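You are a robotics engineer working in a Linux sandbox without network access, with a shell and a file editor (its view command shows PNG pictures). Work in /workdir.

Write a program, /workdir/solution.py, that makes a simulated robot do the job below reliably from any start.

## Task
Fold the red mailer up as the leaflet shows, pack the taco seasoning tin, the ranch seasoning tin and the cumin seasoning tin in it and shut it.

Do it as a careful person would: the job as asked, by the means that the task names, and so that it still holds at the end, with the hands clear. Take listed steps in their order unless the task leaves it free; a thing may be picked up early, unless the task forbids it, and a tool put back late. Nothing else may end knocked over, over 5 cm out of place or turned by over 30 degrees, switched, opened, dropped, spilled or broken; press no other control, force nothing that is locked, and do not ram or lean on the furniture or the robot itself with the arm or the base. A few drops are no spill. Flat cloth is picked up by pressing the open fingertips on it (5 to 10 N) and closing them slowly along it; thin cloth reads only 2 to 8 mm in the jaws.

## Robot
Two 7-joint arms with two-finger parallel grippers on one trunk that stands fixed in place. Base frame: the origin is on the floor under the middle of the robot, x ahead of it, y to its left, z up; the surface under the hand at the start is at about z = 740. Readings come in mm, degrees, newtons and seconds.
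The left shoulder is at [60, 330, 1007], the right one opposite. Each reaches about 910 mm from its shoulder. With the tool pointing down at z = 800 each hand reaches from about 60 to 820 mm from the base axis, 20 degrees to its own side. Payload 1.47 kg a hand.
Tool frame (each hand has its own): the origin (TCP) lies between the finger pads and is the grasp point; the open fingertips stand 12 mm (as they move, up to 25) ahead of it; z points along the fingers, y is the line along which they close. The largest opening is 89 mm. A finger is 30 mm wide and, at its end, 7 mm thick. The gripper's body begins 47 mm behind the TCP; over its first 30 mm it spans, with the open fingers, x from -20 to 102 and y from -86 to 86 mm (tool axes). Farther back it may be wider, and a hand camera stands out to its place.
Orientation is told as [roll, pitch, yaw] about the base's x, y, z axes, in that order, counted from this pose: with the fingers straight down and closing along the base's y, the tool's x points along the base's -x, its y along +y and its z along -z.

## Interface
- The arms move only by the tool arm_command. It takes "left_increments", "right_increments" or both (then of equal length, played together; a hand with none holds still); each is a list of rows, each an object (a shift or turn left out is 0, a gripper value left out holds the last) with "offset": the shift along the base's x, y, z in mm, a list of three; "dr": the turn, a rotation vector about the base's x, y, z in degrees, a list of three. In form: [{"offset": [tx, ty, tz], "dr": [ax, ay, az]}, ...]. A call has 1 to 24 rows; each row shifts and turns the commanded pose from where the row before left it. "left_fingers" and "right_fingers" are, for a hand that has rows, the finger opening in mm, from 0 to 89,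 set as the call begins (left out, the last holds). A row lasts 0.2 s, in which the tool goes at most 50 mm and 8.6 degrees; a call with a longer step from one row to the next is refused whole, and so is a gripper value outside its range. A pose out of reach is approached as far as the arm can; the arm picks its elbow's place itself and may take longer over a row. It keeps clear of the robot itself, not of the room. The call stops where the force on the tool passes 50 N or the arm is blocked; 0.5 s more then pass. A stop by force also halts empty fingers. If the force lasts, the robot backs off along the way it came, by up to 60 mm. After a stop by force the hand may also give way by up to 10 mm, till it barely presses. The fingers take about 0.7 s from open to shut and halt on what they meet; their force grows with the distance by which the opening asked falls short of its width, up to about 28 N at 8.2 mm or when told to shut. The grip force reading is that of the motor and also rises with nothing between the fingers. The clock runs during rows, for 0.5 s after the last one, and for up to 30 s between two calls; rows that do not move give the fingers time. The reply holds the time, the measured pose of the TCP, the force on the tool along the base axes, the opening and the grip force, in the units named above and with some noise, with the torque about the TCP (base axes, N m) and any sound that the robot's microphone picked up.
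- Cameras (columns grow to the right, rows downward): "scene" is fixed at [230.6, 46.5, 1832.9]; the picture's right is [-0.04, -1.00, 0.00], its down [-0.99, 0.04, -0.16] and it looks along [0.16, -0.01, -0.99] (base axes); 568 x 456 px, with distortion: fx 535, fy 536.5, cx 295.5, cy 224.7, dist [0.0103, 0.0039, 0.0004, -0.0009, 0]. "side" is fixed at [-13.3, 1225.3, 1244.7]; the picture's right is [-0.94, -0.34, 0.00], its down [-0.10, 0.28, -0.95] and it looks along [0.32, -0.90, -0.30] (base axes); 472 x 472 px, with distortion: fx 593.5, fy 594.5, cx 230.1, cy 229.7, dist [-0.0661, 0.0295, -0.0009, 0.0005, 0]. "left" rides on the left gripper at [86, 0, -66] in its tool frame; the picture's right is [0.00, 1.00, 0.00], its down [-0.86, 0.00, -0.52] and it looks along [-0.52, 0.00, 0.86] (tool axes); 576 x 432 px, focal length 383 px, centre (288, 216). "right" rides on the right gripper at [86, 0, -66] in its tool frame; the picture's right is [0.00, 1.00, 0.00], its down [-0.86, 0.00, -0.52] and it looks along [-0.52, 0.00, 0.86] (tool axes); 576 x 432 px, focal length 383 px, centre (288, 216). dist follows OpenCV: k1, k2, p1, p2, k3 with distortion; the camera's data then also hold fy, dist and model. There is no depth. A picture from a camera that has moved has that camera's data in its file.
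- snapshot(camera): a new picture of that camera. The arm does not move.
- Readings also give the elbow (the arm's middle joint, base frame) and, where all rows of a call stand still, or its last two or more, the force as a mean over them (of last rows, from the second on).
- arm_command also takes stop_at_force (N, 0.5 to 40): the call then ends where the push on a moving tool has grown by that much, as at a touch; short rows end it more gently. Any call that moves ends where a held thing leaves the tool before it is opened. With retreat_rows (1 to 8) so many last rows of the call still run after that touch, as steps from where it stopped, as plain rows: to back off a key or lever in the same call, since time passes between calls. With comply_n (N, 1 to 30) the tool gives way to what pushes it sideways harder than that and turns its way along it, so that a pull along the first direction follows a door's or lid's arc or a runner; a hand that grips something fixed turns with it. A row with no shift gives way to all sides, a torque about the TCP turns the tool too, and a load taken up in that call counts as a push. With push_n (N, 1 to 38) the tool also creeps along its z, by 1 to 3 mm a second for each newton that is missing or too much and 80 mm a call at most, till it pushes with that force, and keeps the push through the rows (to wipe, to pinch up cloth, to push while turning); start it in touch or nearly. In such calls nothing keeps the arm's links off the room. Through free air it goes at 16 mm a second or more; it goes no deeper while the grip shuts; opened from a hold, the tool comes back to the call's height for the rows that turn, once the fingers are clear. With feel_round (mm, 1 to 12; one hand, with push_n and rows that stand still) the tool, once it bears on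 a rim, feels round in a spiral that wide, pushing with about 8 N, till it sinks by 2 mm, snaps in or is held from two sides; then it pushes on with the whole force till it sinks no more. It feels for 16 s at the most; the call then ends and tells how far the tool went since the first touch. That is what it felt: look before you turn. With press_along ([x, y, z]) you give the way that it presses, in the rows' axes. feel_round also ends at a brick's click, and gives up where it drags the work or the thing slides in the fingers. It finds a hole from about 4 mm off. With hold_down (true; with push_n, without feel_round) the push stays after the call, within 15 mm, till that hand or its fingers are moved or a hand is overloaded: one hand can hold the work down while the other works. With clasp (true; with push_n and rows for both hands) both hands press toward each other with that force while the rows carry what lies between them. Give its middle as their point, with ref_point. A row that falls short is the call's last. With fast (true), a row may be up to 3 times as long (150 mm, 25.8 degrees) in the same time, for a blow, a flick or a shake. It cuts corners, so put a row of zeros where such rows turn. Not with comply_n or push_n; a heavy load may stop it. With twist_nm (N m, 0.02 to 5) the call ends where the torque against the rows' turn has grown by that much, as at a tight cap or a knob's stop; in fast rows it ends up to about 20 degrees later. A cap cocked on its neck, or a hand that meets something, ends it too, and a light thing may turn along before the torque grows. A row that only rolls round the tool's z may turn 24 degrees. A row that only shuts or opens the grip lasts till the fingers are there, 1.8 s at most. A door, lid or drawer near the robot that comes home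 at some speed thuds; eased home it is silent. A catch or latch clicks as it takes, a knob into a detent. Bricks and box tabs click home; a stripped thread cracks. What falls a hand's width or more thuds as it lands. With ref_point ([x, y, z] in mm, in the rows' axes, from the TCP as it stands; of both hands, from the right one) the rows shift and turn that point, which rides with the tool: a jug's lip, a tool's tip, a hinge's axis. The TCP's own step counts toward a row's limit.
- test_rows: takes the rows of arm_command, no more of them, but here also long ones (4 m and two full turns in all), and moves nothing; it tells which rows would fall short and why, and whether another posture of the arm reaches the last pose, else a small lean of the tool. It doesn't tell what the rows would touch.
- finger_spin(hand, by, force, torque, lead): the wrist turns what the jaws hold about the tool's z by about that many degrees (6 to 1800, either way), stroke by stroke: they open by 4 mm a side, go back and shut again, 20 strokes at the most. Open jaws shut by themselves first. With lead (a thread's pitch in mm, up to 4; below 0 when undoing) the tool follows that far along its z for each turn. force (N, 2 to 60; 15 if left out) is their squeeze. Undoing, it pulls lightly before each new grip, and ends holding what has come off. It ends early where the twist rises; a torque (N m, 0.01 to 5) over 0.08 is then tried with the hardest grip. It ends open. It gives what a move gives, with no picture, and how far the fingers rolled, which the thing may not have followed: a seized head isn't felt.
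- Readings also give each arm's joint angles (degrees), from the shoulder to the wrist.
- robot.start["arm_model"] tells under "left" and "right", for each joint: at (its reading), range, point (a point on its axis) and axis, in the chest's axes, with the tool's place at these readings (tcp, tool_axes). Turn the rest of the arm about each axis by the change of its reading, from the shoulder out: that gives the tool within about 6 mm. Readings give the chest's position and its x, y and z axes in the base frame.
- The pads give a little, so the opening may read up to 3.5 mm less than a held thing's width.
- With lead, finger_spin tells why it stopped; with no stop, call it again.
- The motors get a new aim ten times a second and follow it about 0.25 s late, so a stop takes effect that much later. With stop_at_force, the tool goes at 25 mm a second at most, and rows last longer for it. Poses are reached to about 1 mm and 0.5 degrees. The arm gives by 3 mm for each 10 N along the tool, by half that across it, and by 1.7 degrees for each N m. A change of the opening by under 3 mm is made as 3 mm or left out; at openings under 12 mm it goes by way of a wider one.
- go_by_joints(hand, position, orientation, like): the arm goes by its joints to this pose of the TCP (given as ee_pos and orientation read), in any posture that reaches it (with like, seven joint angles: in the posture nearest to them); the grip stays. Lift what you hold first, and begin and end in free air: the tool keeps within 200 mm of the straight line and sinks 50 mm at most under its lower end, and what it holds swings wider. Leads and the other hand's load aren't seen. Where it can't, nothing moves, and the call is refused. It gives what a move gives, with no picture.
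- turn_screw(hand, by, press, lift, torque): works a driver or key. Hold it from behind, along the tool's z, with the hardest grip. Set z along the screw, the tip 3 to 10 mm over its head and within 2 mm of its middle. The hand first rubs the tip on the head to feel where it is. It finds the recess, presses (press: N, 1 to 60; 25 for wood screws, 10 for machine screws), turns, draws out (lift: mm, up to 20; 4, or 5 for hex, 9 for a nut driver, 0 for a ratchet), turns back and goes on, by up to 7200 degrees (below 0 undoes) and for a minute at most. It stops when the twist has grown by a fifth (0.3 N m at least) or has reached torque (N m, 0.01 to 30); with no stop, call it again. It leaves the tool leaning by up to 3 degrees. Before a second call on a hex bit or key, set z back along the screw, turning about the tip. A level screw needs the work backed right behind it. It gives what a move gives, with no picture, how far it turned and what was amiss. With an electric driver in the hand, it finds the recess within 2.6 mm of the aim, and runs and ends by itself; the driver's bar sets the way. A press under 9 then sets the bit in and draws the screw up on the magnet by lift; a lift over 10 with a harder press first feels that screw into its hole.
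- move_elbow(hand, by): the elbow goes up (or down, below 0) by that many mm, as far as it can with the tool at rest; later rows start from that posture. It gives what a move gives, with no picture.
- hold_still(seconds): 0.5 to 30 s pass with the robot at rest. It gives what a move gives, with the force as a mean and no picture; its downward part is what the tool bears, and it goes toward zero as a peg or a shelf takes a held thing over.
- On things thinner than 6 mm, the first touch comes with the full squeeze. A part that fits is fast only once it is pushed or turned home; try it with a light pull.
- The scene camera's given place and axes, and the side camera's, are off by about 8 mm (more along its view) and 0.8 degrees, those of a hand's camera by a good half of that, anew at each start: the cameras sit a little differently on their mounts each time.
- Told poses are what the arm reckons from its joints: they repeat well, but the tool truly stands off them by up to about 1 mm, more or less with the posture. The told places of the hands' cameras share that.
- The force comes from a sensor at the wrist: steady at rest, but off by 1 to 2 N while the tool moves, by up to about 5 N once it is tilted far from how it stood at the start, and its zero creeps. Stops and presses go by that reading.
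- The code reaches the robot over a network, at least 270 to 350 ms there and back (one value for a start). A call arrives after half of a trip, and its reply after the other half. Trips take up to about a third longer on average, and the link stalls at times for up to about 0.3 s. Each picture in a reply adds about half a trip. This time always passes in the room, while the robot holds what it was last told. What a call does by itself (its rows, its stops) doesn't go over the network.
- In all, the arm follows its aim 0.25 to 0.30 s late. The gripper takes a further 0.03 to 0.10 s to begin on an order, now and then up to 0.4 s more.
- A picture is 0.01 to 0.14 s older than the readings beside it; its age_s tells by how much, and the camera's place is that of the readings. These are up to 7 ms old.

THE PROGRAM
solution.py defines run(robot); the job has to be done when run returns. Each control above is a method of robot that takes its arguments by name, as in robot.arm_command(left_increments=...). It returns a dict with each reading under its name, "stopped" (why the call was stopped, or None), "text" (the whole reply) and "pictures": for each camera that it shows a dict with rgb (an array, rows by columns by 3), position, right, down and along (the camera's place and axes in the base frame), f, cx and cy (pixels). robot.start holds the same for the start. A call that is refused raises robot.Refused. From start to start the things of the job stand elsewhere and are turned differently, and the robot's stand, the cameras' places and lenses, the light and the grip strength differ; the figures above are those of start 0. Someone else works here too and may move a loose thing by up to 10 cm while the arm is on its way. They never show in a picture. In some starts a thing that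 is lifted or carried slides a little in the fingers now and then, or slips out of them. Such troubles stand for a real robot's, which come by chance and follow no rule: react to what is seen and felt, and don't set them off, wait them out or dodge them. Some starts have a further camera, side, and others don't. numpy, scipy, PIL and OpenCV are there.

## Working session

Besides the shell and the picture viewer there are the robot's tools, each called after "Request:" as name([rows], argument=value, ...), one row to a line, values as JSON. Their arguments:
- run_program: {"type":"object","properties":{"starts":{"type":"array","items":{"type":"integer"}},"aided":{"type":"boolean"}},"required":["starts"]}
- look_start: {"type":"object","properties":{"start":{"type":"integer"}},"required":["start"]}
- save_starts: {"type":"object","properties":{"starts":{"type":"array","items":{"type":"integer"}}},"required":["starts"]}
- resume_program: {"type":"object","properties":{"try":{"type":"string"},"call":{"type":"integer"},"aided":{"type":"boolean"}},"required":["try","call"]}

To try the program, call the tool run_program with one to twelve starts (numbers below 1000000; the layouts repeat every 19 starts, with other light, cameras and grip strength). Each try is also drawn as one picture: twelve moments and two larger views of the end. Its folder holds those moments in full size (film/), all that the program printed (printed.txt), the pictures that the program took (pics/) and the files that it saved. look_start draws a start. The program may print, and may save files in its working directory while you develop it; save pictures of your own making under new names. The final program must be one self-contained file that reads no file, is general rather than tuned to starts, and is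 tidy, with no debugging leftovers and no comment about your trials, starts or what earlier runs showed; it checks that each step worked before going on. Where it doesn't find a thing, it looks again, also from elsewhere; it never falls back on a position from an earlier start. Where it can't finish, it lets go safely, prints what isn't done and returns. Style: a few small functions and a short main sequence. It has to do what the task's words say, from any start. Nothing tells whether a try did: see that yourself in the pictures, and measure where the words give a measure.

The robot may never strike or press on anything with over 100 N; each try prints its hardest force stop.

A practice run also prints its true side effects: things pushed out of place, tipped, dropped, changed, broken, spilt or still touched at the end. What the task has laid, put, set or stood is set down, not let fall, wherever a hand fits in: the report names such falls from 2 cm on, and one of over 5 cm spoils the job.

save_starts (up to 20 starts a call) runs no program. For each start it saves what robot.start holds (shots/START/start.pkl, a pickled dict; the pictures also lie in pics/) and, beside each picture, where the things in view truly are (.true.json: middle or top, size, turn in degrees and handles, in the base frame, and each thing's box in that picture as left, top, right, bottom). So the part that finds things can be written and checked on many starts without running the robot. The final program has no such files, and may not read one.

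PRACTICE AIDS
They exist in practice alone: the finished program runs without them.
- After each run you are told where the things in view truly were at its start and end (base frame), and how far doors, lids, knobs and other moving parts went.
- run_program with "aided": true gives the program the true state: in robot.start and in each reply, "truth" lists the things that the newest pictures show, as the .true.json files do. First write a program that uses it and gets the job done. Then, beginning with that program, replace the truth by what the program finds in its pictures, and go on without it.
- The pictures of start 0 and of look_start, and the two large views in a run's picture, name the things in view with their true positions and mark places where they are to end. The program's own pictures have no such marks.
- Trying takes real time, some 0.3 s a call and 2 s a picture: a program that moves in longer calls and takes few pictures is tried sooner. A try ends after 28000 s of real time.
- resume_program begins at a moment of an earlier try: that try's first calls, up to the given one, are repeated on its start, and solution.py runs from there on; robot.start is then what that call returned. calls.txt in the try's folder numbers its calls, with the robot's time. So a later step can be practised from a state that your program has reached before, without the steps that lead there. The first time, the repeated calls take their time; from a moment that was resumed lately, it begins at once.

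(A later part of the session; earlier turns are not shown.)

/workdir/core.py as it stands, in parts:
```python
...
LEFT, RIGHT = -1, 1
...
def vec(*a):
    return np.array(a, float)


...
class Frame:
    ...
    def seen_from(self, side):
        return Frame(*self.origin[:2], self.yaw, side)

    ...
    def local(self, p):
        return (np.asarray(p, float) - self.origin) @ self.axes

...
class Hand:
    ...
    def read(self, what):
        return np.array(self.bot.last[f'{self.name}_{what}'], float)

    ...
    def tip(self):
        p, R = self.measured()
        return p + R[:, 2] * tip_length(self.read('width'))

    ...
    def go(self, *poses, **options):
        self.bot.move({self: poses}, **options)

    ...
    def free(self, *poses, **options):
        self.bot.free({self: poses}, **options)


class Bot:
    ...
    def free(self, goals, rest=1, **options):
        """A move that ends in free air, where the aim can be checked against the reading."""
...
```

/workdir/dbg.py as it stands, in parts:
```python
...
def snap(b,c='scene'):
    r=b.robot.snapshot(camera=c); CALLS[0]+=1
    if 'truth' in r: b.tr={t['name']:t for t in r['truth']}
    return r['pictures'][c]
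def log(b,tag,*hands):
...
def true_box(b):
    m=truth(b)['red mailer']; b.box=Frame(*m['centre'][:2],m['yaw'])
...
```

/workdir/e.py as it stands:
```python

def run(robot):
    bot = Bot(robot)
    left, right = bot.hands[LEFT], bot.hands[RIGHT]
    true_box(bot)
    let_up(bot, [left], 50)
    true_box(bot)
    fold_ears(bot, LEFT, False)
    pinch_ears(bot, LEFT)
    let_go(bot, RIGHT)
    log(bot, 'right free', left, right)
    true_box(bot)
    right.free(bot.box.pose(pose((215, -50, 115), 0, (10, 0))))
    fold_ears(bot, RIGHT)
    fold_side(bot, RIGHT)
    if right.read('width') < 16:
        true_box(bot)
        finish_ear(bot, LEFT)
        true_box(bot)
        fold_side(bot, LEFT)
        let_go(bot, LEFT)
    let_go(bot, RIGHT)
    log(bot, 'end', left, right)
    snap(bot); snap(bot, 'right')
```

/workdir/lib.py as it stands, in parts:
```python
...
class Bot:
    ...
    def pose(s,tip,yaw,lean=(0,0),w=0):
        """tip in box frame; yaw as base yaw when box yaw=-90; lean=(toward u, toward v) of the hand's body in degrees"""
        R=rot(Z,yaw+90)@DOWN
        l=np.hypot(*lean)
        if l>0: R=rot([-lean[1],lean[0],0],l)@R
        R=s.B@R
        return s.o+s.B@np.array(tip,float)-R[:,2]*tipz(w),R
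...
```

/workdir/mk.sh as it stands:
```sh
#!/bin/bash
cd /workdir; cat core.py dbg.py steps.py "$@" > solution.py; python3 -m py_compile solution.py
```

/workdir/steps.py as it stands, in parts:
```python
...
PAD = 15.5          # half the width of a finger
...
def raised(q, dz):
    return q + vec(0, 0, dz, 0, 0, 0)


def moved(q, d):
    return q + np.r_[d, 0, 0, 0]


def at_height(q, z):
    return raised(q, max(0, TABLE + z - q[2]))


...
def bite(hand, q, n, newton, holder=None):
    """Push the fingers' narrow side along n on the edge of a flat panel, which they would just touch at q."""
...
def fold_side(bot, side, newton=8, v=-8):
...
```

```bash
cd /workdir && ls runs; sed -n '/def fold_side/,/def let_go/p' runs/027_start11/solution.py; for r in runs/027_start*; do echo $r; sed -n '/push L(-2/,$p' $r/printed.txt | cut -c1-220 | tail -22; done
```

```text
002_start0
003_start0
004_start0
005_start0
006_start14
007_start14
008_start14
009_start14
010_start1
010_start11
010_start14
011_start11
011_start4
012_start11
012_start3
012_start4
013_start11
013_start2
013_start3
014_start1
014_start11
014_start4
015_start1
015_start11
015_start4
016_start11
016_start14
016_start2
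016_start4
017_start11
017_start2
017_start4
018_start1
018_start11
019_start1
019_start11
019_start4
020_start1
020_start11
020_start14
020_start4
021_start1
021_start11
021_start14
022_start0
022_start1
022_start11
023_start0
023_start1
023_start11
024_start0
025_start0
026_start0
026_start11
026_start2
027_start11
027_start2
027_start4
028_start11
029_start11
030_start11
def fold_side(bot, side, newton=10, v=-8):
    f, hand = bot.box.seen_from(side), bot.hands[side]
    corner = lambda u, z, lean=0: f.pose(pose((u, v, z), 180, (lean, 0), (-PAD, 0, 0)))
    middle = lambda u, z, az=270: f.pose(pose((u, v, z), az))
    n = -f.axes @ X
    hand.free(f.pose(pose((270, -20, 70))), f.pose(pose((270, v, 70), 180)))
    lead = bite(hand, corner(235, 0), n, newton)
    print('lead', lead @ f.axes)
    lift = [(234.8, 3), (234.5, 6), (234.1, 9), (233.5, 12), (232.4, 16), (231, 20), (229, 24), (226.5, 28), (220, 38, 8), (211, 50, 18)]
    hand.go(*[moved(corner(*p), lead * np.interp(p[1], [20, 50], [1, 0])) for p in lift])
    log(bot, 'peeled', *bot.hands.values())
    hand.go(corner(190, 68, 25), corner(165, 84, 25), corner(138, 93, 20), mm=15)
    log(bot, 'rising', *bot.hands.values())
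    hand.go(corner(110, 98, 10), corner(88, 100), middle(90, 96, 225), middle(83, 88), mm=15)
    log(bot, 'up', *bot.hands.values())
    snap(bot, hand.name)
    for opening, way in ((52, [(83, 88), (83, 64)]), (52, [(83, 48), (89, 40)]), (40, [(89, 38), (91, 28), (96, 22)]), (26, [(96, 20), (100, 13)]), (0, [(100, 13)])):
        hand.go(*[middle(*p) for p in way], opening=opening, mm=8, rest=2 * (opening == 0))
        log(bot, 'roll %.1f' % hand.read('width'), *bot.hands.values())
    snap(bot, hand.name)


def let_go(bot, side):
runs/027_start11
62 176s rising L(-152.9,-8.1,88.0)F(-1.6,-0.3,-0.4) R(69.3,-61.8,25.8)F(1.5,-0.0,0.4) F=90 Lbe=75 Lfe=90 Li=8 Lw=62 Lo=63 Lt=12 B~72
63 180s up L(-83.1,-7.6,89.2)F(-1.1,0.7,3.2) R(69.2,-62.0,25.4)F(0.3,-0.5,-0.3) B=63 F=90 Lbe=96 Lfe=90 Li=14 Lw=62 Lo=90 Lt=34
65 182s roll 52.1 L(-81.6,-8.1,65.9)F(0.2,-0.2,4.3) R(68.8,-61.5,25.5)F(-0.6,1.1,-0.5) B=63 F=90 Lbe=95 Lfe=91 Li=61 Lw=62 Lo=90 Lt=34
66 185s roll 55.6 L(-79.6,-7.4,51.1)F(7.7,-5.4,20.6) R(68.2,-61.8,25.3)F(-3.1,2.0,-0.4) B=63 F=90 Lbe=90 Lfe=90 Li=97 Lw=62 Lo=90 Lt=13
   TEXT stopped in row 4 (left hand): the held thing left the tool; the commanded pose is now the measured one
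Traceback (most recent call last):
  File "solution.py", line 466, in run
    fold_side(bot, LEFT)
    ~~~~~~~~~^^^^^^^^^^^
  File "solution.py", line 437, in fold_side
    hand.go(*[middle(*p) for p in way], opening=opening, mm=8, rest=2 * (opening == 0))
    ~~~~~~~^^^^^^^^^^^^^^^^^^^^^^^^^^^^^^^^^^^^^^^^^^^^^^^^^^^^^^^^^^^^^^^^^^^^^^^^^^^^
  File "solution.py", line 140, in go
    self.bot.move({self: poses}, **options)
    ~~~~~~~~~~~~~^^^^^^^^^^^^^^^^^^^^^^^^^^
  File "solution.py", line 173, in move
    raise Stopped(why)
<run_path>.Stopped: stopped in row 4 (left hand): the held thing left the tool; the commanded pose is now the measured one
runs/027_start2
72 248s rising L(-152.6,-7.8,88.0)F(-1.8,0.0,0.3) R(69.9,-61.0,26.3)F(1.0,0.6,0.4) F=90 Lbe=75 Lfe=92 Li=8 Lw=62 Lo=63 Lt=12 B~72
73 253s up L(-82.4,-8.1,88.8)F(-1.8,1.1,3.3) R(70.1,-61.9,25.6)F(2.1,-1.1,-0.3) B=63 F=90 Lbe=96 Lfe=92 Li=15 Lw=62 Lo=90 Lt=36
75 255s roll 52.5 L(-80.7,-8.1,65.7)F(-0.1,0.7,4.0) R(69.6,-61.0,25.6)F(0.2,0.8,-0.1) B=63 F=90 Lbe=95 Lfe=94 Li=61 Lw=62 Lo=90 Lt=34
76 257s roll 56.1 L(-80.1,-7.1,50.6)F(6.9,-5.2,18.6) R(68.3,-60.8,25.8)F(-3.6,2.4,-0.2) B=63 F=90 Lbe=90 Lfe=92 Li=97 Lw=62 Lo=90 Lt=12
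   TEXT stopped in row 4 (left hand): the held thing left the tool; the commanded pose is now the measured one
Traceback (most recent call last):
  File "solution.py", line 466, in run
    fold_side(bot, LEFT)
    ~~~~~~~~~^^^^^^^^^^^
  File "solution.py", line 437, in fold_side
    hand.go(*[middle(*p) for p in way], opening=opening, mm=8, rest=2 * (opening == 0))
    ~~~~~~~^^^^^^^^^^^^^^^^^^^^^^^^^^^^^^^^^^^^^^^^^^^^^^^^^^^^^^^^^^^^^^^^^^^^^^^^^^^^
  File "solution.py", line 140, in go
    self.bot.move({self: poses}, **options)
    ~~~~~~~~~~~~~^^^^^^^^^^^^^^^^^^^^^^^^^^
  File "solution.py", line 173, in move
    raise Stopped(why)
<run_path>.Stopped: stopped in row 4 (left hand): the held thing left the tool; the commanded pose is now the measured one
runs/027_start4
66 208s push L(-247.4,-7.4,0.3)F(-4.7,0.2,2.4) R(70.8,-61.9,25.8)F(3.2,-0.4,1.2) F=89 Lbe=64 Lfe=83 B~70
67 209s push L(-244.5,-6.9,0.4)F(-9.5,1.5,0.6) R(73.1,-62.3,25.2)F(8.1,-1.5,1.9) F=90 Lbe=64 Lfe=83 B~70 box[4 0 1]/0/t0
lead [-10.11899516   0.19411978   0.39154487]
68 212s peeled L(-226.2,-7.4,45.5)F(-1.9,-0.0,-0.5) R(70.2,-61.6,25.9)F(2.3,0.2,0.5) F=89 Lbe=64 Lfe=83 Li=14 Lo=13 Lt=16 B~70
69 215s rising L(-152.4,-7.8,87.9)F(-1.3,0.4,0.2) R(70.1,-61.7,25.8)F(2.0,0.2,0.3) F=89 Lbe=75 Lfe=87 Li=10 Lw=62 Lo=62 Lt=12 B~72
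70 219s up L(-82.6,-6.5,89.4)F(-1.9,1.1,2.3) R(69.9,-62.3,25.0)F(1.5,-1.6,0.1) B=63 F=90 Lbe=95 Lfe=90 Li=16 Lw=62 Lo=90 Lt=33
72 221s roll 52.4 L(-81.6,-7.8,66.1)F(0.4,0.1,4.0) R(69.6,-61.6,25.1)F(0.4,0.7,0.2) B=63 F=89 Lbe=95 Lfe=90 Li=61 Lw=62 Lo=90 Lt=34
73 223s roll 55.6 L(-79.2,-7.2,51.7)F(8.1,-5.0,18.1) R(68.9,-61.4,25.2)F(-2.7,1.7,0.0) B=63 F=89 Lbe=90 Lfe=90 Li=97 Lw=62 Lo=90 Lt=13
74 226s roll 44.3 L(-94.0,-7.0,25.9)F(1.1,-0.3,6.7) R(67.9,-61.5,26.2)F(-3.2,0.9,0.4) B=63 F=89 Lbe=89 Lfe=89 Li=87 Lw=62 Lo=88 Lt=19 box[-2  0  1]/0/t0
75 228s roll 43.2 L(-93.8,-6.6,25.5)F(3.5,-5.8,21.0) R(68.1,-61.6,26.4)F(-3.4,1.3,0.4) B=63 F=89 Lbe=89 Lfe=90 Li=92 Lw=62 Lo=89 Lt=15
76 234s roll 43.2 L(-93.5,-6.1,25.5)F(2.9,-6.1,23.0) R(68.0,-61.3,26.4)F(-3.3,1.5,0.3) B=64 F=89 Lbe=89 Lfe=90 Li=92 Lw=62 Lo=89 Lt=15
78 237s end L(-93.5,-5.8,25.4)F(2.8,-5.4,22.6) R(69.8,-62.5,116.7)F(0.3,0.2,0.1) B=64 F=66 Lbe=89 Lfe=90 Li=93 Lw=62 Lo=89 Lt=15
```

```bash
cd /workdir && sed -n '/def fold_side/,/def let_go/p' runs/029_start11/solution.py; tail -32 runs/029_start11/printed.txt | cut -c1-220; cat tools.py m.sh fake.py
```

```text
def fold_side(bot, side, newton=10, v=-8):
    f, hand = bot.box.seen_from(side), bot.hands[side]
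    corner = lambda u, z, lean=0: f.pose(pose((u, v, z), 180, (lean, 0), (-PAD, 0, 0)))
    middle = lambda u, z, az=270: f.pose(pose((u, v, z), az))
    n = -f.axes @ X
    hand.free(f.pose(pose((270, -20, 70))), f.pose(pose((270, v, 70), 180)))
    lead = bite(hand, corner(235, 0), n, newton)
    print('lead', lead @ f.axes)
    lift = [(234.8, 3), (234.5, 6), (234.1, 9), (233.5, 12), (232.4, 16), (231, 20), (229, 24), (226.5, 28), (220, 38, 8), (211, 50, 18)]
    hand.go(*[moved(corner(*p), lead * np.interp(p[1], [20, 50], [1, 0])) for p in lift])
    log(bot, 'peeled', *bot.hands.values())
    hand.go(corner(190, 68, 25), corner(165, 84, 25), corner(138, 93, 20), mm=15)
    log(bot, 'rising', *bot.hands.values())
    hand.go(corner(110, 98, 10), corner(88, 100), middle(90, 96, 225), middle(83, 88), mm=15)
    log(bot, 'up', *bot.hands.values())
    snap(bot, hand.name)
    for opening, way in ((52, [(83, 88), (83, 64)]), (52, [(83, 48), (89, 40)]), (40, [(89, 38), (91, 28), (96, 22)]), (26, [(96, 20), (100, 13)]), (0, [(100, 13)])):
        try:
            hand.go(*[middle(*p) for p in way], opening=opening, mm=6, rest=2)
        except Stopped:
            pass
        log(bot, 'roll %.1f' % hand.read('width'), *bot.hands.values())
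    snap(bot, hand.name)


def let_go(bot, side):
   TEXT stopped in row 5 (left hand): the held thing left the tool; the commanded pose is now the measured one
4 137s ear L(-88.3,6.7,14.4)F(-0.7,0.2,0.2) R(69.9,-61.4,26.0)F(0.6,0.5,0.1) B=83 F=90 Lbe=118
5 139s ear set L(-150.7,-4.6,31.0)F(0.2,-0.3,0.0) F=90 Lbe=64 B~77
7 146s ear L(-67.5,-36.6,12.3)F(-0.3,0.9,-0.5) R(69.8,-61.7,26.1)F(0.3,-0.5,0.4) B=76 F=90 Lbe=64 Lfe=157
8 148s ear set L(-150.0,-9.8,30.0)F(-0.0,0.1,0.1) F=90 Lbe=64 Lfe=86 B~76
11 160s round ears L(-100.1,4.6,29.6)F(0.0,-0.1,0.0) R(69.8,-61.5,26.1)F(0.1,0.1,0.6) B=76 F=90 Lbe=64 Lfe=86
12 161s pinched 3.1 L(-99.8,5.1,29.8)F(0.3,-0.2,0.6) R(69.8,-61.4,26.1)F(0.3,0.5,0.2) B=75 F=90 Lbe=89 Lfe=89
14 163s pulled 3.1 L(-97.7,5.5,29.0)F(-1.6,-5.8,19.6) R(69.7,-61.1,25.7)F(-1.1,2.8,-0.2) B=75 F=90 Lbe=91 Lfe=91
15 165s pulled 3.1 L(-97.1,5.6,23.1)F(-2.3,-4.8,26.3) R(69.7,-61.7,25.6)F(-1.6,3.2,-0.4) B=81 F=92 Lbe=91 Lfe=91 box[1 0 1]/-1/t0
16 167s pulled 3.1 L(-97.2,4.7,14.8)F(-2.7,-4.5,26.2) R(69.7,-61.8,25.6)F(-1.4,3.0,-0.3) B=88 F=92 Lbe=91 Lfe=91 box[1 0 1]/-1/t0
17 168s pulled 3.1 L(-96.9,4.6,11.1)F(-2.1,-6.3,29.4) R(69.7,-61.8,25.6)F(-1.7,3.0,-0.4) B=92 F=92 Lbe=91 Lfe=91 box[1 0 1]/-1/t0
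18 171s right free L(-96.8,4.7,11.0)F(-2.1,-6.3,29.4) R(70.3,-61.6,116.4)F(0.2,0.2,-0.4) B=92 F=92 Lbe=91 Lfe=91 box[1 0 0]/-1/t0
21 182s ear L(-98.3,4.1,10.4)F(-1.7,-2.6,26.2) R(66.1,23.0,11.2)F(1.1,-2.2,-0.8) B=92 F=92 Lbe=91 Lfe=91 Rbe=145 box[0 2 1]/1/t0
22 184s ear set R(150.0,-5.7,29.3)F(0.1,0.1,-0.4) Lbe=91 Lfe=91 Rbe=100 B~91 box[1 6 0]/3/t0
24 192s ear L(-101.5,7.4,9.8)F(-6.3,2.3,24.3) R(67.2,-36.8,12.7)F(0.2,0.1,-0.1) F=92 Lbe=91 Lfe=92 Rbe=96 Rfe=167 B~87 box[-3  4  0]/0/t0
25 194s ear set R(150.0,-9.8,29.7)F(-0.1,0.2,-0.4) Lbe=91 Lfe=92 Rbe=96 Rfe=99 Rw=-1 B~90 box[-3  4  0]/0/t0
30 206s push L(-100.5,7.0,9.5)F(-5.2,2.2,24.4) R(247.0,-8.2,1.0)F(2.6,0.1,-0.6) B=92 F=92 Lbe=92 Lfe=92 box[-2  4  0]/0/t0
31 208s push L(-100.5,7.0,9.5)F(-5.4,2.5,24.4) R(246.7,-8.2,0.3)F(13.4,-1.7,4.1) B=92 F=92 Lbe=92 Lfe=92 box[-2  4  0]/0/t0
lead [-10.46424792   0.68373959   0.34143403]
32 211s peeled L(-100.8,7.0,9.5)F(-5.6,1.8,24.6) R(226.2,-8.0,46.1)F(2.8,-0.1,0.2) B=92 F=92 Lbe=92 Lfe=92 Ri=26 Ro=5 Rt=16 box[-3  4  0]/0/t0
33 213s rising L(-100.8,6.9,9.4)F(-5.4,2.1,24.0) R(152.5,-8.1,88.2)F(1.7,0.8,-0.4) Lbe=92 Lfe=92 Rfe=98 Ri=61 Rw=-1 Ro=33 Rt=19 B~90 box[-2  4  0]/0/t0
34 217s up L(-100.6,6.9,9.4)F(-5.4,2.3,23.8) R(82.5,-8.3,88.6)F(0.2,-0.4,0.6) Lbe=92 Lfe=92 Rbe=95 Rfe=98 Ri=77 Rw=-1 Ro=63 Rt=17 B~90 box[-2  4  0]/0/t0
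36 220s roll 53.2 L(-100.5,6.8,9.4)F(-4.9,2.6,23.1) R(82.6,-7.7,70.4)F(3.0,-4.3,14.0) Lbe=92 Lfe=92 Rbe=92 Rfe=98 Ri=85 Rw=-3 Ro=79 Rt=18 B~90 box[-2  4  0]/0/t0
37 222s roll 55.6 L(-100.3,6.8,9.3)F(-4.9,1.9,24.1) R(92.3,-6.9,43.0)F(7.9,-0.1,6.8) Lbe=92 Lfe=92 Rbe=94 Rfe=95 Ri=92 Rw=-3 Ro=91 Rt=46 B~89 box[-2  4  0]/0/t0
38 229s roll 43.8 L(-100.4,6.7,9.3)F(-5.0,2.0,24.1) R(96.4,-7.2,25.1)F(2.1,0.9,5.2) Lbe=92 Lfe=92 Rbe=92 Rfe=93 Ri=110 Rw=-2 Ro=90 Rt=56 B~89 box[-3  4  0]/0/t0
39 231s roll 34.3 L(-100.4,6.7,9.3)F(-4.7,2.7,23.7) R(100.8,-6.7,22.0)F(8.2,-6.1,18.9) Lbe=92 Lfe=92 Rbe=90 Rfe=90 Ri=120 Rw=-2 Ro=90 Rt=58 B~89 box[-3  4  0]/0/t0
40 238s roll 34.3 L(-100.5,6.7,9.2)F(-4.9,2.6,23.5) R(100.6,-6.4,22.0)F(8.4,-4.8,19.7) Lbe=92 Lfe=92 Rbe=90 Rfe=90 Ri=120 Rw=-2 Ro=90 Rt=58 B~89 box[-3  4  0]/0/t0
42 240s end L(-100.3,6.6,9.0)F(-4.5,2.1,23.3) R(99.6,-9.0,103.5)F(-0.1,0.3,-0.5) Lbe=92 Lfe=92 Rbe=90 Rfe=90 Ri=112 Rw=-2 Ro=90 Rt=54 B~89 box[-2  3  0]/0/t0
import json,cv2,numpy as np
def load(path):
    c=json.load(open(path.replace('.png','.json')))
    c={k:(np.array(v) if isinstance(v,list) else v) for k,v in c.items()}
    c['rgb']=cv2.imread(path)[:,:,::-1].copy()
    return c
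def project(c,P):
    d=np.asarray(P,float)-c['position']
    z=d@c['along']; x=d@c['right']/z; y=d@c['down']/z
    if 'dist' in c:
        k1,k2,p1,p2,k3=c['dist']; r2=x*x+y*y; g=1+r2*(k1+r2*(k2+r2*k3))
        x,y=x*g+2*p1*x*y+p2*(r2+2*x*x), y*g+p1*(r2+2*y*y)+2*p2*x*y
    return np.stack([c['cx']+c['f']*x,c['cy']+c.get('fy',c['f'])*y],-1)
def ortho(c,org,yaw,ur,vr,z,s):
    u,v=np.meshgrid(np.arange(ur[0],ur[1],1/s),np.arange(vr[1],vr[0],-1/s))
    a=np.radians(yaw)
    P=np.stack([org[0]+u*np.cos(a)-v*np.sin(a),org[1]+u*np.sin(a)+v*np.cos(a),u*0+z],-1)
    q=project(c,P).astype(np.float32)
    return cv2.remap(c['rgb'],q[...,0],q[...,1],cv2.INTER_CUBIC)
def mosaic(paths,out,cols=3,scale=1,rot=False):
    ims=[cv2.imread(p) for p in paths]
    if rot: ims=[i[::-1,::-1] for i in ims]
    h=max(i.shape[0] for i in ims); w=max(i.shape[1] for i in ims)
    ims=[np.pad(i,((0,h-i.shape[0]),(0,w-i.shape[1]),(0,0))) for i in ims]
    for i,p in zip(ims,paths): cv2.putText(i,p.split('/')[-1][:-4],(4,16),0,.55,(0,255,255),1)
    while len(ims)%cols: ims.append(np.zeros_like(ims[0]))
    m=np.vstack([np.hstack(ims[k:k+cols]) for k in range(0,len(ims),cols)])
    cv2.imwrite(out,cv2.resize(m,None,fx=scale,fy=scale,interpolation=cv2.INTER_AREA if scale<1 else cv2.INTER_CUBIC))
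#!/bin/bash
# m.sh [cols] [scale] [pattern] [run]: mosaic of the program's own pictures in the last run
d=${4:-$(ls -d runs/* | tail -1)}
python3 -c "
from tools import *
import glob,re
p=[x for x in sorted(glob.glob('$d/pics/*.png')) if '/000_' not in x and re.search('${3:-.}',x.split('/')[-1])]
print([x.split('/')[-1][:-4] for x in p]); mosaic(p,'v/a.png',${1:-3},${2:-0.8})"
"""kinematic dry run: checks row limits, reach and joint limits"""
import pickle,sys,json,numpy as np
from scipy.spatial.transform import Rotation as Rot
import lib
class Refused(Exception): pass
class Fake:
    Refused=Refused
    def __init__(s,n,box=None):
        s.start=pickle.load(open(f'shots/{n}/start.pkl','rb')); s.st=dict(s.start); s.t=0; s.n=0
        s.st['truth']=json.load(open(f'shots/{n}/pics/000_scene.true.json'))['things']
        for t in s.st['truth']:
            if 'now' in t: t['now']=0.
        s.st['truth']+=[{'name':'red mailer back wall',"now":60},{'name':'red mailer front wall',"now":60}]
        if box: s.st['truth'][0].update(centre=[*box[:2],741],yaw=box[2])
        s.start=dict(s.st); s.q={h:np.array(s.st[h+'_joint angles']) for h in('left','right')}; s.mind=1e9
    def arm_command(s,**k):
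        s.n+=1; txt=[]; n=max(len(k.get(h+'_increments',[])) for h in s.q); assert 1<=n<=24
        dmin=1e9
        for i in range(n):
            for h in s.q:
                if h+'_increments' not in k: continue
                r=k[h+'_increments'][i]
                assert np.linalg.norm(r['offset'])<=50 and np.linalg.norm(r['dr'])<=8.6,(s.n,r)
                p=np.array(s.st[h+'_ee_pos'])+r['offset']; R=Rot.from_rotvec(r['dr'],degrees=True).as_matrix()@lib.ori2R(s.st[h+'_orientation'])
                s.st[h+'_ee_pos']=p; s.st[h+'_orientation']=lib.R2ori(R)
                s.q[h],e=lib.ik(h,p,R,s.q[h],12)
                q=s.q[h]
                if (abs(q[6])>168 or abs(q[5])<12 or q[3]>177) and not txt: txt.append(f'{h} near limit row {i} {p.round()} {q.round()}')
                if e>3 and not txt: txt.append(f'{h} short {e:.0f} row {i} {p.round()} {s.q[h].round()}')
            P={h:lib.fk(h,s.q[h])[2] for h in s.q}
            seg=lambda P:np.vstack([np.linspace(P[3],P[4],8),np.linspace(P[4],P[6],4)])
            dmin=min(dmin,np.linalg.norm(seg(P['left'])[:,None]-seg(P['right'])[None],axis=2).min())
        if dmin<128: txt.append(f'arms {dmin:.0f} '+' '.join(str(P[h][[3,4,6]].round().astype(int).tolist()) for h in P))
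        for h in s.q:
            if h+'_fingers' in k: s.st[h+'_width']=k[h+'_fingers']
            s.st[h+'_joint angles']=list(s.q[h])
        s.t+=n*.2+.9; s.st.update(t=s.t,text='\n'.join(txt),stopped=None); return dict(s.st)
    def snapshot(s,camera): s.t+=.5; return dict(s.st,pictures={camera:s.start['pictures'].get(camera)})
    def hold_still(s,seconds): s.t+=seconds; return dict(s.st)
if __name__=='__main__':
    import solution
    solution.log=lambda b,tag,*h: print(tag,'%.0f'%b.last['t'],end='; ')
    solution.press=lambda b,hs,n,gap=5,*a,**k: [h.shift(-solution.Z*gap) for h in hs]
    solution.run(Fake(int(sys.argv[1]),eval(sys.argv[2]) if len(sys.argv)>2 else None))
```

```bash
cd /workdir && cut -c1-150 runs/030_start11/calls.txt | sed -n '1,3p;38,44p;66,78p'
```

```text
1 5.5 s arm_command
2 9.0 s arm_command
3 12.4 s arm_command
38 120.5 s arm_command
39 124.1 s arm_command
40 125.5 s arm_command
41 127.1 s arm_command
42 128.3 s arm_command
43 131.0 s arm_command
44 136.6 s arm_command
66 188.6 s arm_command
67 190.9 s arm_command
68 195.9 s arm_command
69 197.9 s arm_command
70 203.6 s arm_command
71 205.6 s arm_command
72 207.4 s arm_command
73 209.1 s arm_command
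74 210.8 s arm_command
75 212.3 s arm_command
76 215.3 s arm_command
77 217.9 s arm_command
78 222.0 s arm_command
```

```bash
cd /workdir
python3 - <<'E'
s=open('steps.py').read()
a=s.index('def fold_side'); b=s.index('def let_go')
s=s[:a]+'''def fold_side(bot, side, newton=10, v=-8):
    f, hand, holder = bot.box.seen_from(side), bot.hands[side], bot.hands[-side]
    corner = lambda u, z, lean=0: f.pose(pose((u, v, z), 180, (lean, 0), (-PAD, 0, 0)))
    middle = lambda u, z, az=270: f.pose(pose((u, v, z), az))
    hand.free(at_height(hand.aim, 60), f.pose(pose((270, -20, 90), 180 if side == LEFT else 0)), f.pose(pose((262, v, 60), 180)), opening=0)
    held_at = holder.tip()
    bite(hand, corner(235, 0), -f.axes @ X, newton)
    f.origin = f.origin + f.axes @ X * (f.local(hand.tip() - holder.tip() + held_at)[0] - PAD - 234.3)
    lead = (hand.aim - corner(235, 0))[:3]
    print('shift', bot.box.local(f.origin), lead @ f.axes)
    lift = [(234.8, 3), (234.5, 6), (234.1, 9), (233.5, 12), (232.4, 16), (231, 20), (229, 24), (226.5, 28), (220, 38, 8), (211, 50, 18)]
    hand.go(*[moved(corner(*p), lead * np.interp(p[1], [20, 50], [1, 0])) for p in lift])
    log(bot, 'peeled', *bot.hands.values())
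    hand.go(corner(190, 68, 25), corner(165, 84, 25), mm=15)
    log(bot, 'rising', *bot.hands.values())
    hand.free(corner(200, 75, 28), corner(245, 55, 35), corner(248, 21, 35), mm=25)
    log(bot, 'round', *bot.hands.values())
    hand.go(corner(222, 22, 37), corner(205, 28, 45), corner(185, 42, 45), mm=12)
    log(bot, 'under', *bot.hands.values())
    hand.go(corner(165, 58, 42), corner(143, 72, 32), corner(120, 84, 18), mm=15)
    log(bot, 'rising', *bot.hands.values())
    hand.go(corner(103, 93, 5), corner(88, 98), middle(90, 94, 225), middle(83, 86), mm=15)
    log(bot, 'up', *bot.hands.values())
    for opening, way in ((52, [(83, 86), (95, 82)]), (76, [(95, 82), (95, 56)]), (52, [(83, 56), (83, 46), (89, 38)]), (40, [(89, 38), (91, 30), (96, 25)]), (26, [(96, 24), (100, 24)]), (0, [(100, 24)])):
        try:
            hand.go(*[middle(*p) for p in way], opening=opening, mm=8, rest=1 + 2 * (opening == 0))
        except Stopped:
            pass
        log(bot, 'roll %.1f' % hand.read('width'), *bot.hands.values())
    snap(bot, hand.name)


'''+s[b:]
open('steps.py','w').write(s)
open('e.py','w').write('''
def run(robot):
    bot = Bot(robot)
    left, right = bot.hands[LEFT], bot.hands[RIGHT]
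    true_box(bot)
    fold_side(bot, RIGHT)
    right.free(right.aim, right.aim, opening=30, rest=2)
    log(bot, 'opened', left, right)
    right.free(raised(right.aim, 90), moved(raised(right.aim, 90), vec(0, -150, 0)))
    log(bot, 'end', left, right)
    snap(bot); snap(bot, 'left')
''')
E
./mk.sh e.py
```

```text
(no output)
```

Request:
resume_program(try="030_start11", call=69, aided=true)

```text
start 11: the program ran to its end; ended at 247 s after 24 calls; force stops 0; side effects: kit box is still touched; kit box left front ear is still touched; kit box left back ear is still touched; kit box left side is still touched; picture: runs/031_start11/film.png
truly, at the start (base frame, mm): red mailer middle [448.0, 17.0, 741.0], turned -97.0 degrees; taco seasoning tin middle [744.0, 251.0, 757.0], turned -36.0 degrees; red mailer inside top [452.0, 16.0, 743.0], turned -97.0 degrees; ranch seasoning tin middle [614.0, 229.0, 757.0], turned -119.0 degrees; cumin seasoning tin middle [521.0, -308.0, 757.0], turned 75.0 degrees; red mailer right wall top middle [427.0, -152.0, 741.0], turned to 0.0 degrees (shut 90.0, open 0.0); red mailer right inner wall middle [423.0, -186.0, 741.0], turned to 0.0 degrees (shut 90.0, open 0.0); red mailer right outer wall middle [431.0, -117.0, 741.0], turned to 0.0 degrees (shut 90.0, open 0.0); red mailer right back ear middle [523.0, -121.0, 741.0], turned to 0.0 degrees (shut 90.0, open 0.0); red mailer right front ear middle [341.0, -99.0, 741.0], turned to -0.0 degrees (shut 90.0, open 0.0); red mailer right lid wing middle [618.0, -120.0, 741.0], turned to 0.0 degrees (shut 90.0, open 0.0); red mailer back wall middle [540.0, 6.0, 741.0], turned to -0.0 degrees (shut 90.0, open 0.0); red mailer front wall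 middle [355.0, 28.0, 741.0], turned to 0.0 degrees (shut 90.0, open 0.0); red mailer lid middle [631.0, -5.0, 741.0], turned to -0.0 degrees (shut 90.0, open 0.0); red mailer left outer wall middle [464.0, 151.0, 741.0], turned to 0.0 degrees (shut 90.0, open 0.0); red mailer left back ear middle [554.0, 132.0, 741.0], turned to 0.0 degrees (shut 90.0, open 0.0)
truly, at the end (base frame, mm): red mailer middle [440.0, -1.0, 742.0], turned -91.0 degrees; taco seasoning tin middle [744.0, 251.0, 757.0], turned -36.0 degrees; red mailer inside top [444.0, -1.0, 743.0], turned -91.0 degrees; ranch seasoning tin middle [614.0, 229.0, 757.0], turned -119.0 degrees; cumin seasoning tin middle [521.0, -308.0, 757.0], turned 75.0 degrees; red mailer left front ear middle [409.0, 100.0, 771.0], turned to 88.3 degrees (shut 90.0, open 0.0); red mailer left outer wall middle [442.0, 134.0, 742.0], turned to 0.2 degrees (shut 90.0, open 0.0); red mailer left wall top middle [443.0, 169.0, 742.0], turned to -0.2 degrees (shut 90.0, open 0.0); red mailer left inner wall middle [444.0, 203.0, 742.0], turned to 0.2 degrees (shut 90.0, open 0.0); red mailer left lid wing middle [501.0, 113.0, 865.0], turned to 0.1 degrees (shut 90.0, open 0.0); red mailer back wall middle [500.0, -2.0, 773.0], turned to 91.9 degrees (shut 90.0, open 0.0); red mailer front wall middle [379.0, 0.0, 773.0], turned to 91.9 degrees (shut 90.0, open 0.0); red mailer right wall top middle [437.0, -145.0, 794.0], turned to 23.0 degrees (shut 90.0, open 0.0); red mailer right inner wall middle [437.0, -119.0, 813.0], turned to 75.4 degrees (shut 90.0, open 0.0); red mailer right lid wing middle [497.0, -117.0, 866.0], turned to -1.4 degrees (shut 90.0, open 0.0); red mailer lid middle [499.0, -2.0, 865.0], turned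 to -1.5 degrees (shut 90.0, open 0.0)
truly, parts that move: red mailer right wall top turns from 90 (shut) to 0 (open) degrees: 0 at the start, 0 to 44.8 on the way, 23 at the end; red mailer right inner wall turns from 90 (shut) to 0 (open) degrees: 0 at the start, 0 to 136.2 on the way, 75.4 at the end; red mailer right outer wall turns from 90 (shut) to 0 (open) degrees: 0 at the start, 0 to 90.6 on the way, 90.2 at the end; red mailer right back ear turns from 90 (shut) to 0 (open) degrees: 0 at the start, -0.6 to 144 on the way, 89.7 at the end; red mailer right front ear turns from 90 (shut) to 0 (open) degrees: -0 at the start, -0 to 168.7 on the way, 90 at the end; red mailer right lid wing turns from 90 (shut) to 0 (open) degrees: 0 at the start, -3.5 to 0.2 on the way, -1.4 at the end; red mailer back wall turns from 90 (shut) to 0 (open) degrees: -0 at the start, -0 to 92.2 on the way, 91.9 at the end; red mailer front wall turns from 90 (shut) to 0 (open) degrees: 0 at the start, 0 to 92.2 on the way, 91.9 at the end
12s push L(-101.1,4.4,3.7)F(-1.7,0.9,14.6) R(248.2,-7.7,0.2)F(8.9,-0.3,2.4) B=92 F=92 Lbe=89 Lfe=89
7 214s push L(-101.6,4.2,3.6)F(-2.6,0.9,14.9) R(247.8,-8.2,0.3)F(8.7,0.1,0.3) B=92 F=92 Lbe=89 Lfe=89
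shift [-1.06849606e+00  1.49552811e-14  0.00000000e+00] [-6.24324531  0.40845508  0.84154487]
8 217s peeled L(-102.9,4.3,3.7)F(-5.0,-0.3,16.8) R(225.4,-8.0,45.5)F(3.5,-0.5,0.6) B=92 F=92 Lbe=89 Lfe=89 Ri=25 Ro=3 Rt=20 box[-3  0  0]/0/t0
9 218s rising L(-102.9,4.3,3.7)F(-4.4,0.1,17.1) R(177.6,-8.6,78.0)F(1.4,-0.7,-0.3) B=92 Lbe=89 Lfe=89 Ri=45 Rw=-1 Ro=21 Rt=25 box[-3  0  1]/0/t0
10 221s round L(-102.8,4.3,3.7)F(-4.0,0.7,15.6) R(259.6,-8.5,11.8)F(-0.2,-0.0,-0.4) B=92 F=92 Lbe=89 Lfe=89 Ri=19 Ro=4 Rt=8 box[-3  0  0]/0/t0
11 223s under L(-102.6,4.3,3.7)F(-3.8,0.3,15.7) R(194.8,-7.7,31.1)F(1.4,0.4,-0.5) B=92 F=92 Lbe=90 Lfe=89 Ri=25 Ro=15 Rt=13 box[-2 -1  1]/0/t0
12 226s rising L(-102.6,4.3,3.7)F(-3.1,1.1,15.3) R(134.0,-7.9,80.1)F(1.5,-0.6,1.6) Lbe=90 Lfe=89 Rbe=92 Rfe=93 Ri=38 Rw=-1 Ro=62 Rt=22 B~92 box[-2 -1  0]/0/t0
13 230s up L(-102.4,4.4,3.7)F(-3.6,0.6,15.5) R(80.8,-8.1,87.6)F(0.5,0.0,3.4) Lbe=90 Lfe=89 Lid=-3 Rbe=89 Rfe=93 Ri=45 Rw=-4 Ro=84 Rt=24 B~91 box[-2 -1  0]/0/t0
14 231s roll 51.4 L(-102.2,4.4,3.7)F(-3.4,0.2,16.0) R(93.4,-8.5,82.6)F(-1.0,0.3,2.1) Lbe=90 Lfe=89 Rbe=90 Rfe=93 Ri=54 Rw=-3 Ro=86 Rt=26 B~90 box[-2 -1  0]/0/t0
15 233s roll 75.9 L(-102.2,4.4,3.8)F(-3.4,0.2,15.5) R(93.6,-8.2,56.4)F(-0.0,0.5,1.7) Lbe=90 Lfe=89 Rbe=90 Rfe=93 Ri=86 Rw=-3 Ro=87 Rt=26 B~91 box[-2 -1  0]/0/t0
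16 236s roll 52.5 L(-101.8,4.5,4.0)F(-2.7,0.7,15.9) R(86.7,-7.9,38.7)F(-2.6,1.1,1.0) F=92 Lbe=90 Lfe=90 Rbe=90 Rfe=93 Ri=108 Rw=-2 Ro=87 Rt=23 B~91 box[-2 -1  0]/0/t0
17 237s roll 39.9 L(-101.6,4.4,3.9)F(-2.1,0.5,15.9) R(94.5,-8.4,25.9)F(-2.1,0.9,2.3) Lbe=90 Lfe=90 Rbe=90 Rfe=90 Ri=131 Rw=-2 Ro=90 Rt=21 B~91 box[-2 -1  0]/0/t0
18 239s roll 26.9 L(-99.2,3.9,4.0)F(1.1,-0.1,14.8) R(95.7,-9.4,23.4)F(-6.5,0.9,-1.3) Lbe=89 Lfe=89 Rbe=90 Rfe=90 Ri=136 Rw=-2 Ro=90 Rt=22 B~92 box[ 1 -2  1]/0/t0
19 241s roll 14.3 L(-98.8,3.8,4.0)F(1.6,-0.4,14.9) R(99.5,-8.6,23.8)F(0.9,-1.4,0.4) Lbe=89 Lfe=88 Rbe=90 Rfe=90 Ri=130 Rw=-3 Ro=91 Rt=42 B~91 box[ 2 -2  0]/0/t0
21 244s opened L(-99.0,3.9,4.0)F(1.0,-0.3,15.1) R(98.5,-8.5,24.6)F(-1.3,0.5,-0.2) Lbe=88 Lfe=88 Rbe=90 Rfe=90 Ri=118 Rw=-2 Ro=90 Rt=42 B~91 box[ 2 -1  0]/0/t0
22 246s end L(-99.0,3.8,3.6)F(1.2,-0.6,14.7) R(248.8,-6.1,113.7)F(-0.2,0.2,-0.1) B=92 F=92 Lbe=88 Lfe=88 Ri=75 Rw=-1 Rt=23 box[ 2 -1  1]/0/t0 rq[36, -10, -23, 143, -6, 47, -162]
```

```bash
cd /workdir && ls runs/031_start11 runs/031_start11/pics runs/031_start11/film; ./m.sh 3 1.0
```

```text
runs/031_start11:
calls.txt
film
film.png
pics
printed.txt
solution.py

runs/031_start11/film:
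00_124s.png
01_131s.png
02_148s.png
03_158s.png
04_167s.png
05_176s.png
06_198s.png
07_209s.png
08_221s.png
09_233s.png
10_247s.png
11_247s.png

runs/031_start11/pics:
120_right.json
120_right.png
124_scene.json
124_scene.png
125_left.json
125_left.png
['120_right', '124_scene', '125_left']
```

View /workdir/v/a.png

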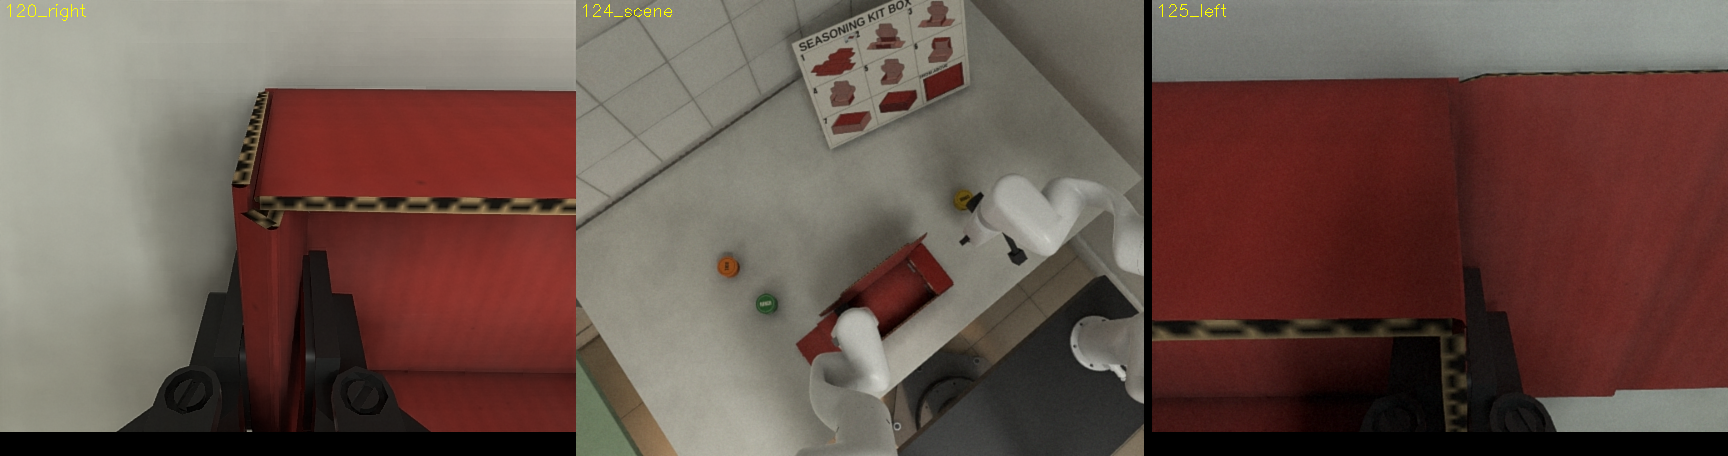

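```bash
cd /workdir
python3 - <<'E'
s=open('steps.py').read()
a=s.index("    hand.go(corner(165, 58, 42), corner(143"); b=s.index('def let_go')
s=s[:a]+'''    hand.go(corner(165, 58, 42), corner(143, 71, 32), corner(122, 77, 16), corner(112, 78), middle(126, 78, 225), middle(118, 77), mm=15)
    log(bot, 'up', *bot.hands.values())
    for way in ([(110, 77), (103, 75)], [(98, 72), (96, 67)], [(96, 58)]):
        hand.go(*[middle(*p) for p in way], mm=5, rest=1)
        log(bot, 'crease', *bot.hands.values())
    hand.go(middle(96, 66), mm=8)
    for opening, way in ((60, [(96, 66), (90, 64), (90, 52)]), (52, [(85, 48), (89, 38)]), (40, [(89, 38), (91, 28), (96, 22)]), (26, [(96, 20), (100, 18)]), (0, [(100, 18)]), (0, [(100, 10)])):
        try:
            hand.go(*[middle(*p) for p in way], opening=opening, mm=8, rest=1 + 2 * (opening == 0))
        except Stopped:
            pass
        log(bot, 'roll %.1f' % hand.read('width'), *bot.hands.values())
    snap(bot, hand.name)


'''+s[b:]
open('steps.py','w').write(s)
E
./mk.sh e.py
```

```text
(no output)
```

Request:
resume_program(try="030_start11", call=69, aided=true)

```text
start 11: the program ran to its end; ended at 251 s after 27 calls; force stops 5, the hardest at 63 N; side effects: kit box left front ear is still touched; kit box left back ear is still touched; picture: runs/032_start11/film.png
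truly, at the start (base frame, mm): red mailer middle [448.0, 17.0, 741.0], turned -97.0 degrees; taco seasoning tin middle [744.0, 251.0, 757.0], turned -36.0 degrees; red mailer inside top [452.0, 16.0, 743.0], turned -97.0 degrees; ranch seasoning tin middle [614.0, 229.0, 757.0], turned -119.0 degrees; cumin seasoning tin middle [521.0, -308.0, 757.0], turned 75.0 degrees; red mailer right wall top middle [427.0, -152.0, 741.0], turned to 0.0 degrees (shut 90.0, open 0.0); red mailer right inner wall middle [423.0, -186.0, 741.0], turned to 0.0 degrees (shut 90.0, open 0.0); red mailer right outer wall middle [431.0, -117.0, 741.0], turned to 0.0 degrees (shut 90.0, open 0.0); red mailer right back ear middle [523.0, -121.0, 741.0], turned to 0.0 degrees (shut 90.0, open 0.0); red mailer right front ear middle [341.0, -99.0, 741.0], turned to -0.0 degrees (shut 90.0, open 0.0); red mailer right lid wing middle [618.0, -120.0, 741.0], turned to 0.0 degrees (shut 90.0, open 0.0); red mailer back wall middle [540.0, 6.0, 741.0], turned to -0.0 degrees (shut 90.0, open 0.0); red mailer front wall middle [355.0, 28.0, 741.0], turned to 0.0 degrees (shut 90.0, open 0.0); red mailer lid middle [631.0, -5.0, 741.0], turned to -0.0 degrees (shut 90.0, open 0.0); red mailer left outer wall middle [464.0, 151.0, 741.0], turned to 0.0 degrees (shut 90.0, open 0.0); red mailer left back ear middle [554.0, 132.0, 741.0], turned to 0.0 degrees (shut 90.0, open 0.0)
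truly, at the end (base frame, mm): red mailer middle [444.0, 8.0, 741.0], turned -91.0 degrees; taco seasoning tin middle [744.0, 251.0, 757.0], turned -36.0 degrees; red mailer inside top [448.0, 8.0, 743.0], turned -91.0 degrees; ranch seasoning tin middle [614.0, 229.0, 757.0], turned -119.0 degrees; cumin seasoning tin middle [521.0, -308.0, 757.0], turned 75.0 degrees; red mailer left back ear middle [479.0, 107.0, 771.0], turned to 90.2 degrees (shut 90.0, open 0.0); red mailer left front ear middle [413.0, 108.0, 771.0], turned to 90.2 degrees (shut 90.0, open 0.0); red mailer left outer wall middle [447.0, 143.0, 742.0], turned to 0.0 degrees (shut 90.0, open 0.0); red mailer left wall top middle [447.0, 178.0, 742.0], turned to -0.2 degrees (shut 90.0, open 0.0); red mailer left inner wall middle [448.0, 212.0, 742.0], turned to 0.2 degrees (shut 90.0, open 0.0); red mailer left lid wing middle [506.0, 122.0, 865.0], turned to 0.1 degrees (shut 90.0, open 0.0); red mailer back wall middle [504.0, 6.0, 773.0], turned to 91.5 degrees (shut 90.0, open 0.0); red mailer front wall middle [383.0, 9.0, 773.0], turned to 91.4 degrees (shut 90.0, open 0.0); red mailer right inner wall middle [440.0, -139.0, 815.0], turned to 61.9 degrees (shut 90.0, open 0.0); red mailer lid middle [503.0, 6.0, 864.0], turned to -1.1 degrees (shut 90.0, open 0.0); red mailer right lid wing middle [501.0, -109.0, 865.0], turned to -1.4 degrees (shut 90.0, open 0.0)
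truly, parts that move: red mailer right wall top turns from 90 (shut) to 0 (open) degrees: 0 at the start, 0 to 15.5 on the way, 8 at the end; red mailer right inner wall turns from 90 (shut) to 0 (open) degrees: 0 at the start, 0 to 106.1 on the way, 61.9 at the end; red mailer right outer wall turns from 90 (shut) to 0 (open) degrees: 0 at the start, 0 to 75.4 on the way, 51.8 at the end; red mailer right back ear turns from 90 (shut) to 0 (open) degrees: 0 at the start, 0 to 91.7 on the way, 88.2 at the end; red mailer right front ear turns from 90 (shut) to 0 (open) degrees: -0 at the start, -0 to 92.7 on the way, 91.9 at the end; red mailer right lid wing turns from 90 (shut) to 0 (open) degrees: 0 at the start, -1.4 to 0 on the way, -1.4 at the end; red mailer back wall turns from 90 (shut) to 0 (open) degrees: -0 at the start, -0 to 92.2 on the way, 91.5 at the end; red mailer front wall turns from 90 (shut) to 0 (open) degrees: 0 at the start, 0 to 92.1 on the way, 91.4 at the end
crease L(-102.4,4.4,3.7)F(-3.2,0.9,14.7) R(102.1,-8.3,75.5)F(0.6,1.3,2.3) B=92 Lbe=90 Lfe=89 Rbe=92 Rfe=93 Ri=80 Ro=69 box[-2 -1  0]/0/t0
14 232s crease L(-102.4,4.4,3.7)F(-3.7,0.4,15.8) R(94.6,-8.3,67.9)F(1.1,0.6,3.7) B=92 Lbe=90 Lfe=89 Rbe=92 Rfe=93 Ri=97 Ro=74 box[-2 -1  0]/0/t0
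15 233s crease L(-102.4,4.3,3.7)F(-3.3,1.3,14.6) R(93.5,-8.0,64.8)F(2.2,-4.5,15.9) B=92 Lbe=90 Lfe=89 Rbe=89 Rfe=93 Ri=104 Ro=75 box[-2 -1  0]/0/t0
17 236s roll 64.4 L(-102.4,4.3,3.7)F(-2.9,1.7,13.8) R(92.7,-7.9,60.9)F(10.1,-7.0,22.2) B=92 Lbe=90 Lfe=89 Rbe=89 Rfe=90 Ri=104 Ro=58 box[-2 -1  0]/0/t0
   TEXT stopped in row 4 (right hand): the force on the tool passed its limit at 55 N (the readings are from after the stop); the commanded pose is now the measured one
18 238s roll 60.9 L(-103.7,5.7,3.7)F(-1.5,-0.0,2.2) R(91.5,-7.2,61.3)F(2.3,-0.7,2.8) B=92 Lbe=90 Lfe=89 Rbe=88 Rfe=90 Ri=99 Ro=53 box[-4  0  0]/0/t0
   TEXT stopped in row 4 (right hand): the force on the tool passed its limit at 60 N (the readings are from after the stop); the commanded pose is now the measured one
19 240s roll 55.6 L(-105.6,6.5,4.0)F(-1.5,0.8,1.1) R(90.6,-4.5,63.1)F(0.5,-0.5,1.3) B=92 Lbe=90 Lfe=90 Rbe=88 Rfe=91 Ri=97 Ro=50 box[-6  1  0]/0/t0
   TEXT stopped in row 5 (right hand): the force on the tool passed its limit at 63 N (the readings are from after the stop); the commanded pose is now the measured one
20 241s roll 24.5 L(-105.2,6.5,4.0)F(-1.4,1.0,-0.1) R(91.2,-2.4,63.5)F(0.7,-0.5,3.2) B=92 Lbe=90 Lfe=90 Rbe=88 Rfe=90 Ri=104 Ro=51 box[-6  2  1]/0/t0
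   TEXT stopped in row 5 (right hand): the force on the tool passed its limit at 62 N (the readings are from after the stop); the commanded pose is now the measured one
21 243s roll 0.0 L(-105.5,6.3,4.1)F(-1.1,0.6,-0.2) R(87.7,-0.7,67.2)F(1.0,-0.7,4.1) B=92 Lbe=90 Lfe=90 Rbe=88 Rfe=88 Ri=106 Ro=45 box[-6  2  0]/0/t0
   TEXT stopped in row 5 (right hand): the force on the tool passed its limit at 62 N (the readings are from after the stop); the commanded pose is now the measured one
22 244s roll 0.0 L(-106.0,7.4,4.3)F(-0.7,-0.1,0.5) R(87.3,0.8,67.2)F(1.7,0.4,4.3) B=91 Lbe=90 Lfe=90 Rbe=88 Rfe=91 Ri=106 Ro=46 box[-6  3  0]/0/t0
24 248s opened L(-106.7,8.0,4.5)F(-1.2,-0.2,2.8) R(87.0,0.6,66.6)F(0.8,-0.2,0.9) Lbe=90 Lfe=90 Rbe=88 Rfe=92 Ri=101 Ro=52 Rt=15 B~89 box[-7  3  0]/0/t0
25 250s end L(-106.3,7.8,4.5)F(-0.5,0.4,2.3) R(237.0,3.3,156.1)F(-0.3,0.3,-0.2) B=92 F=91 Lbe=90 Lfe=90 Lid=-1 Ri=62 Rt=8 box[-7  3  0]/0/t0 rq[37, -14, -23, 138, -5, 53, -161]
```

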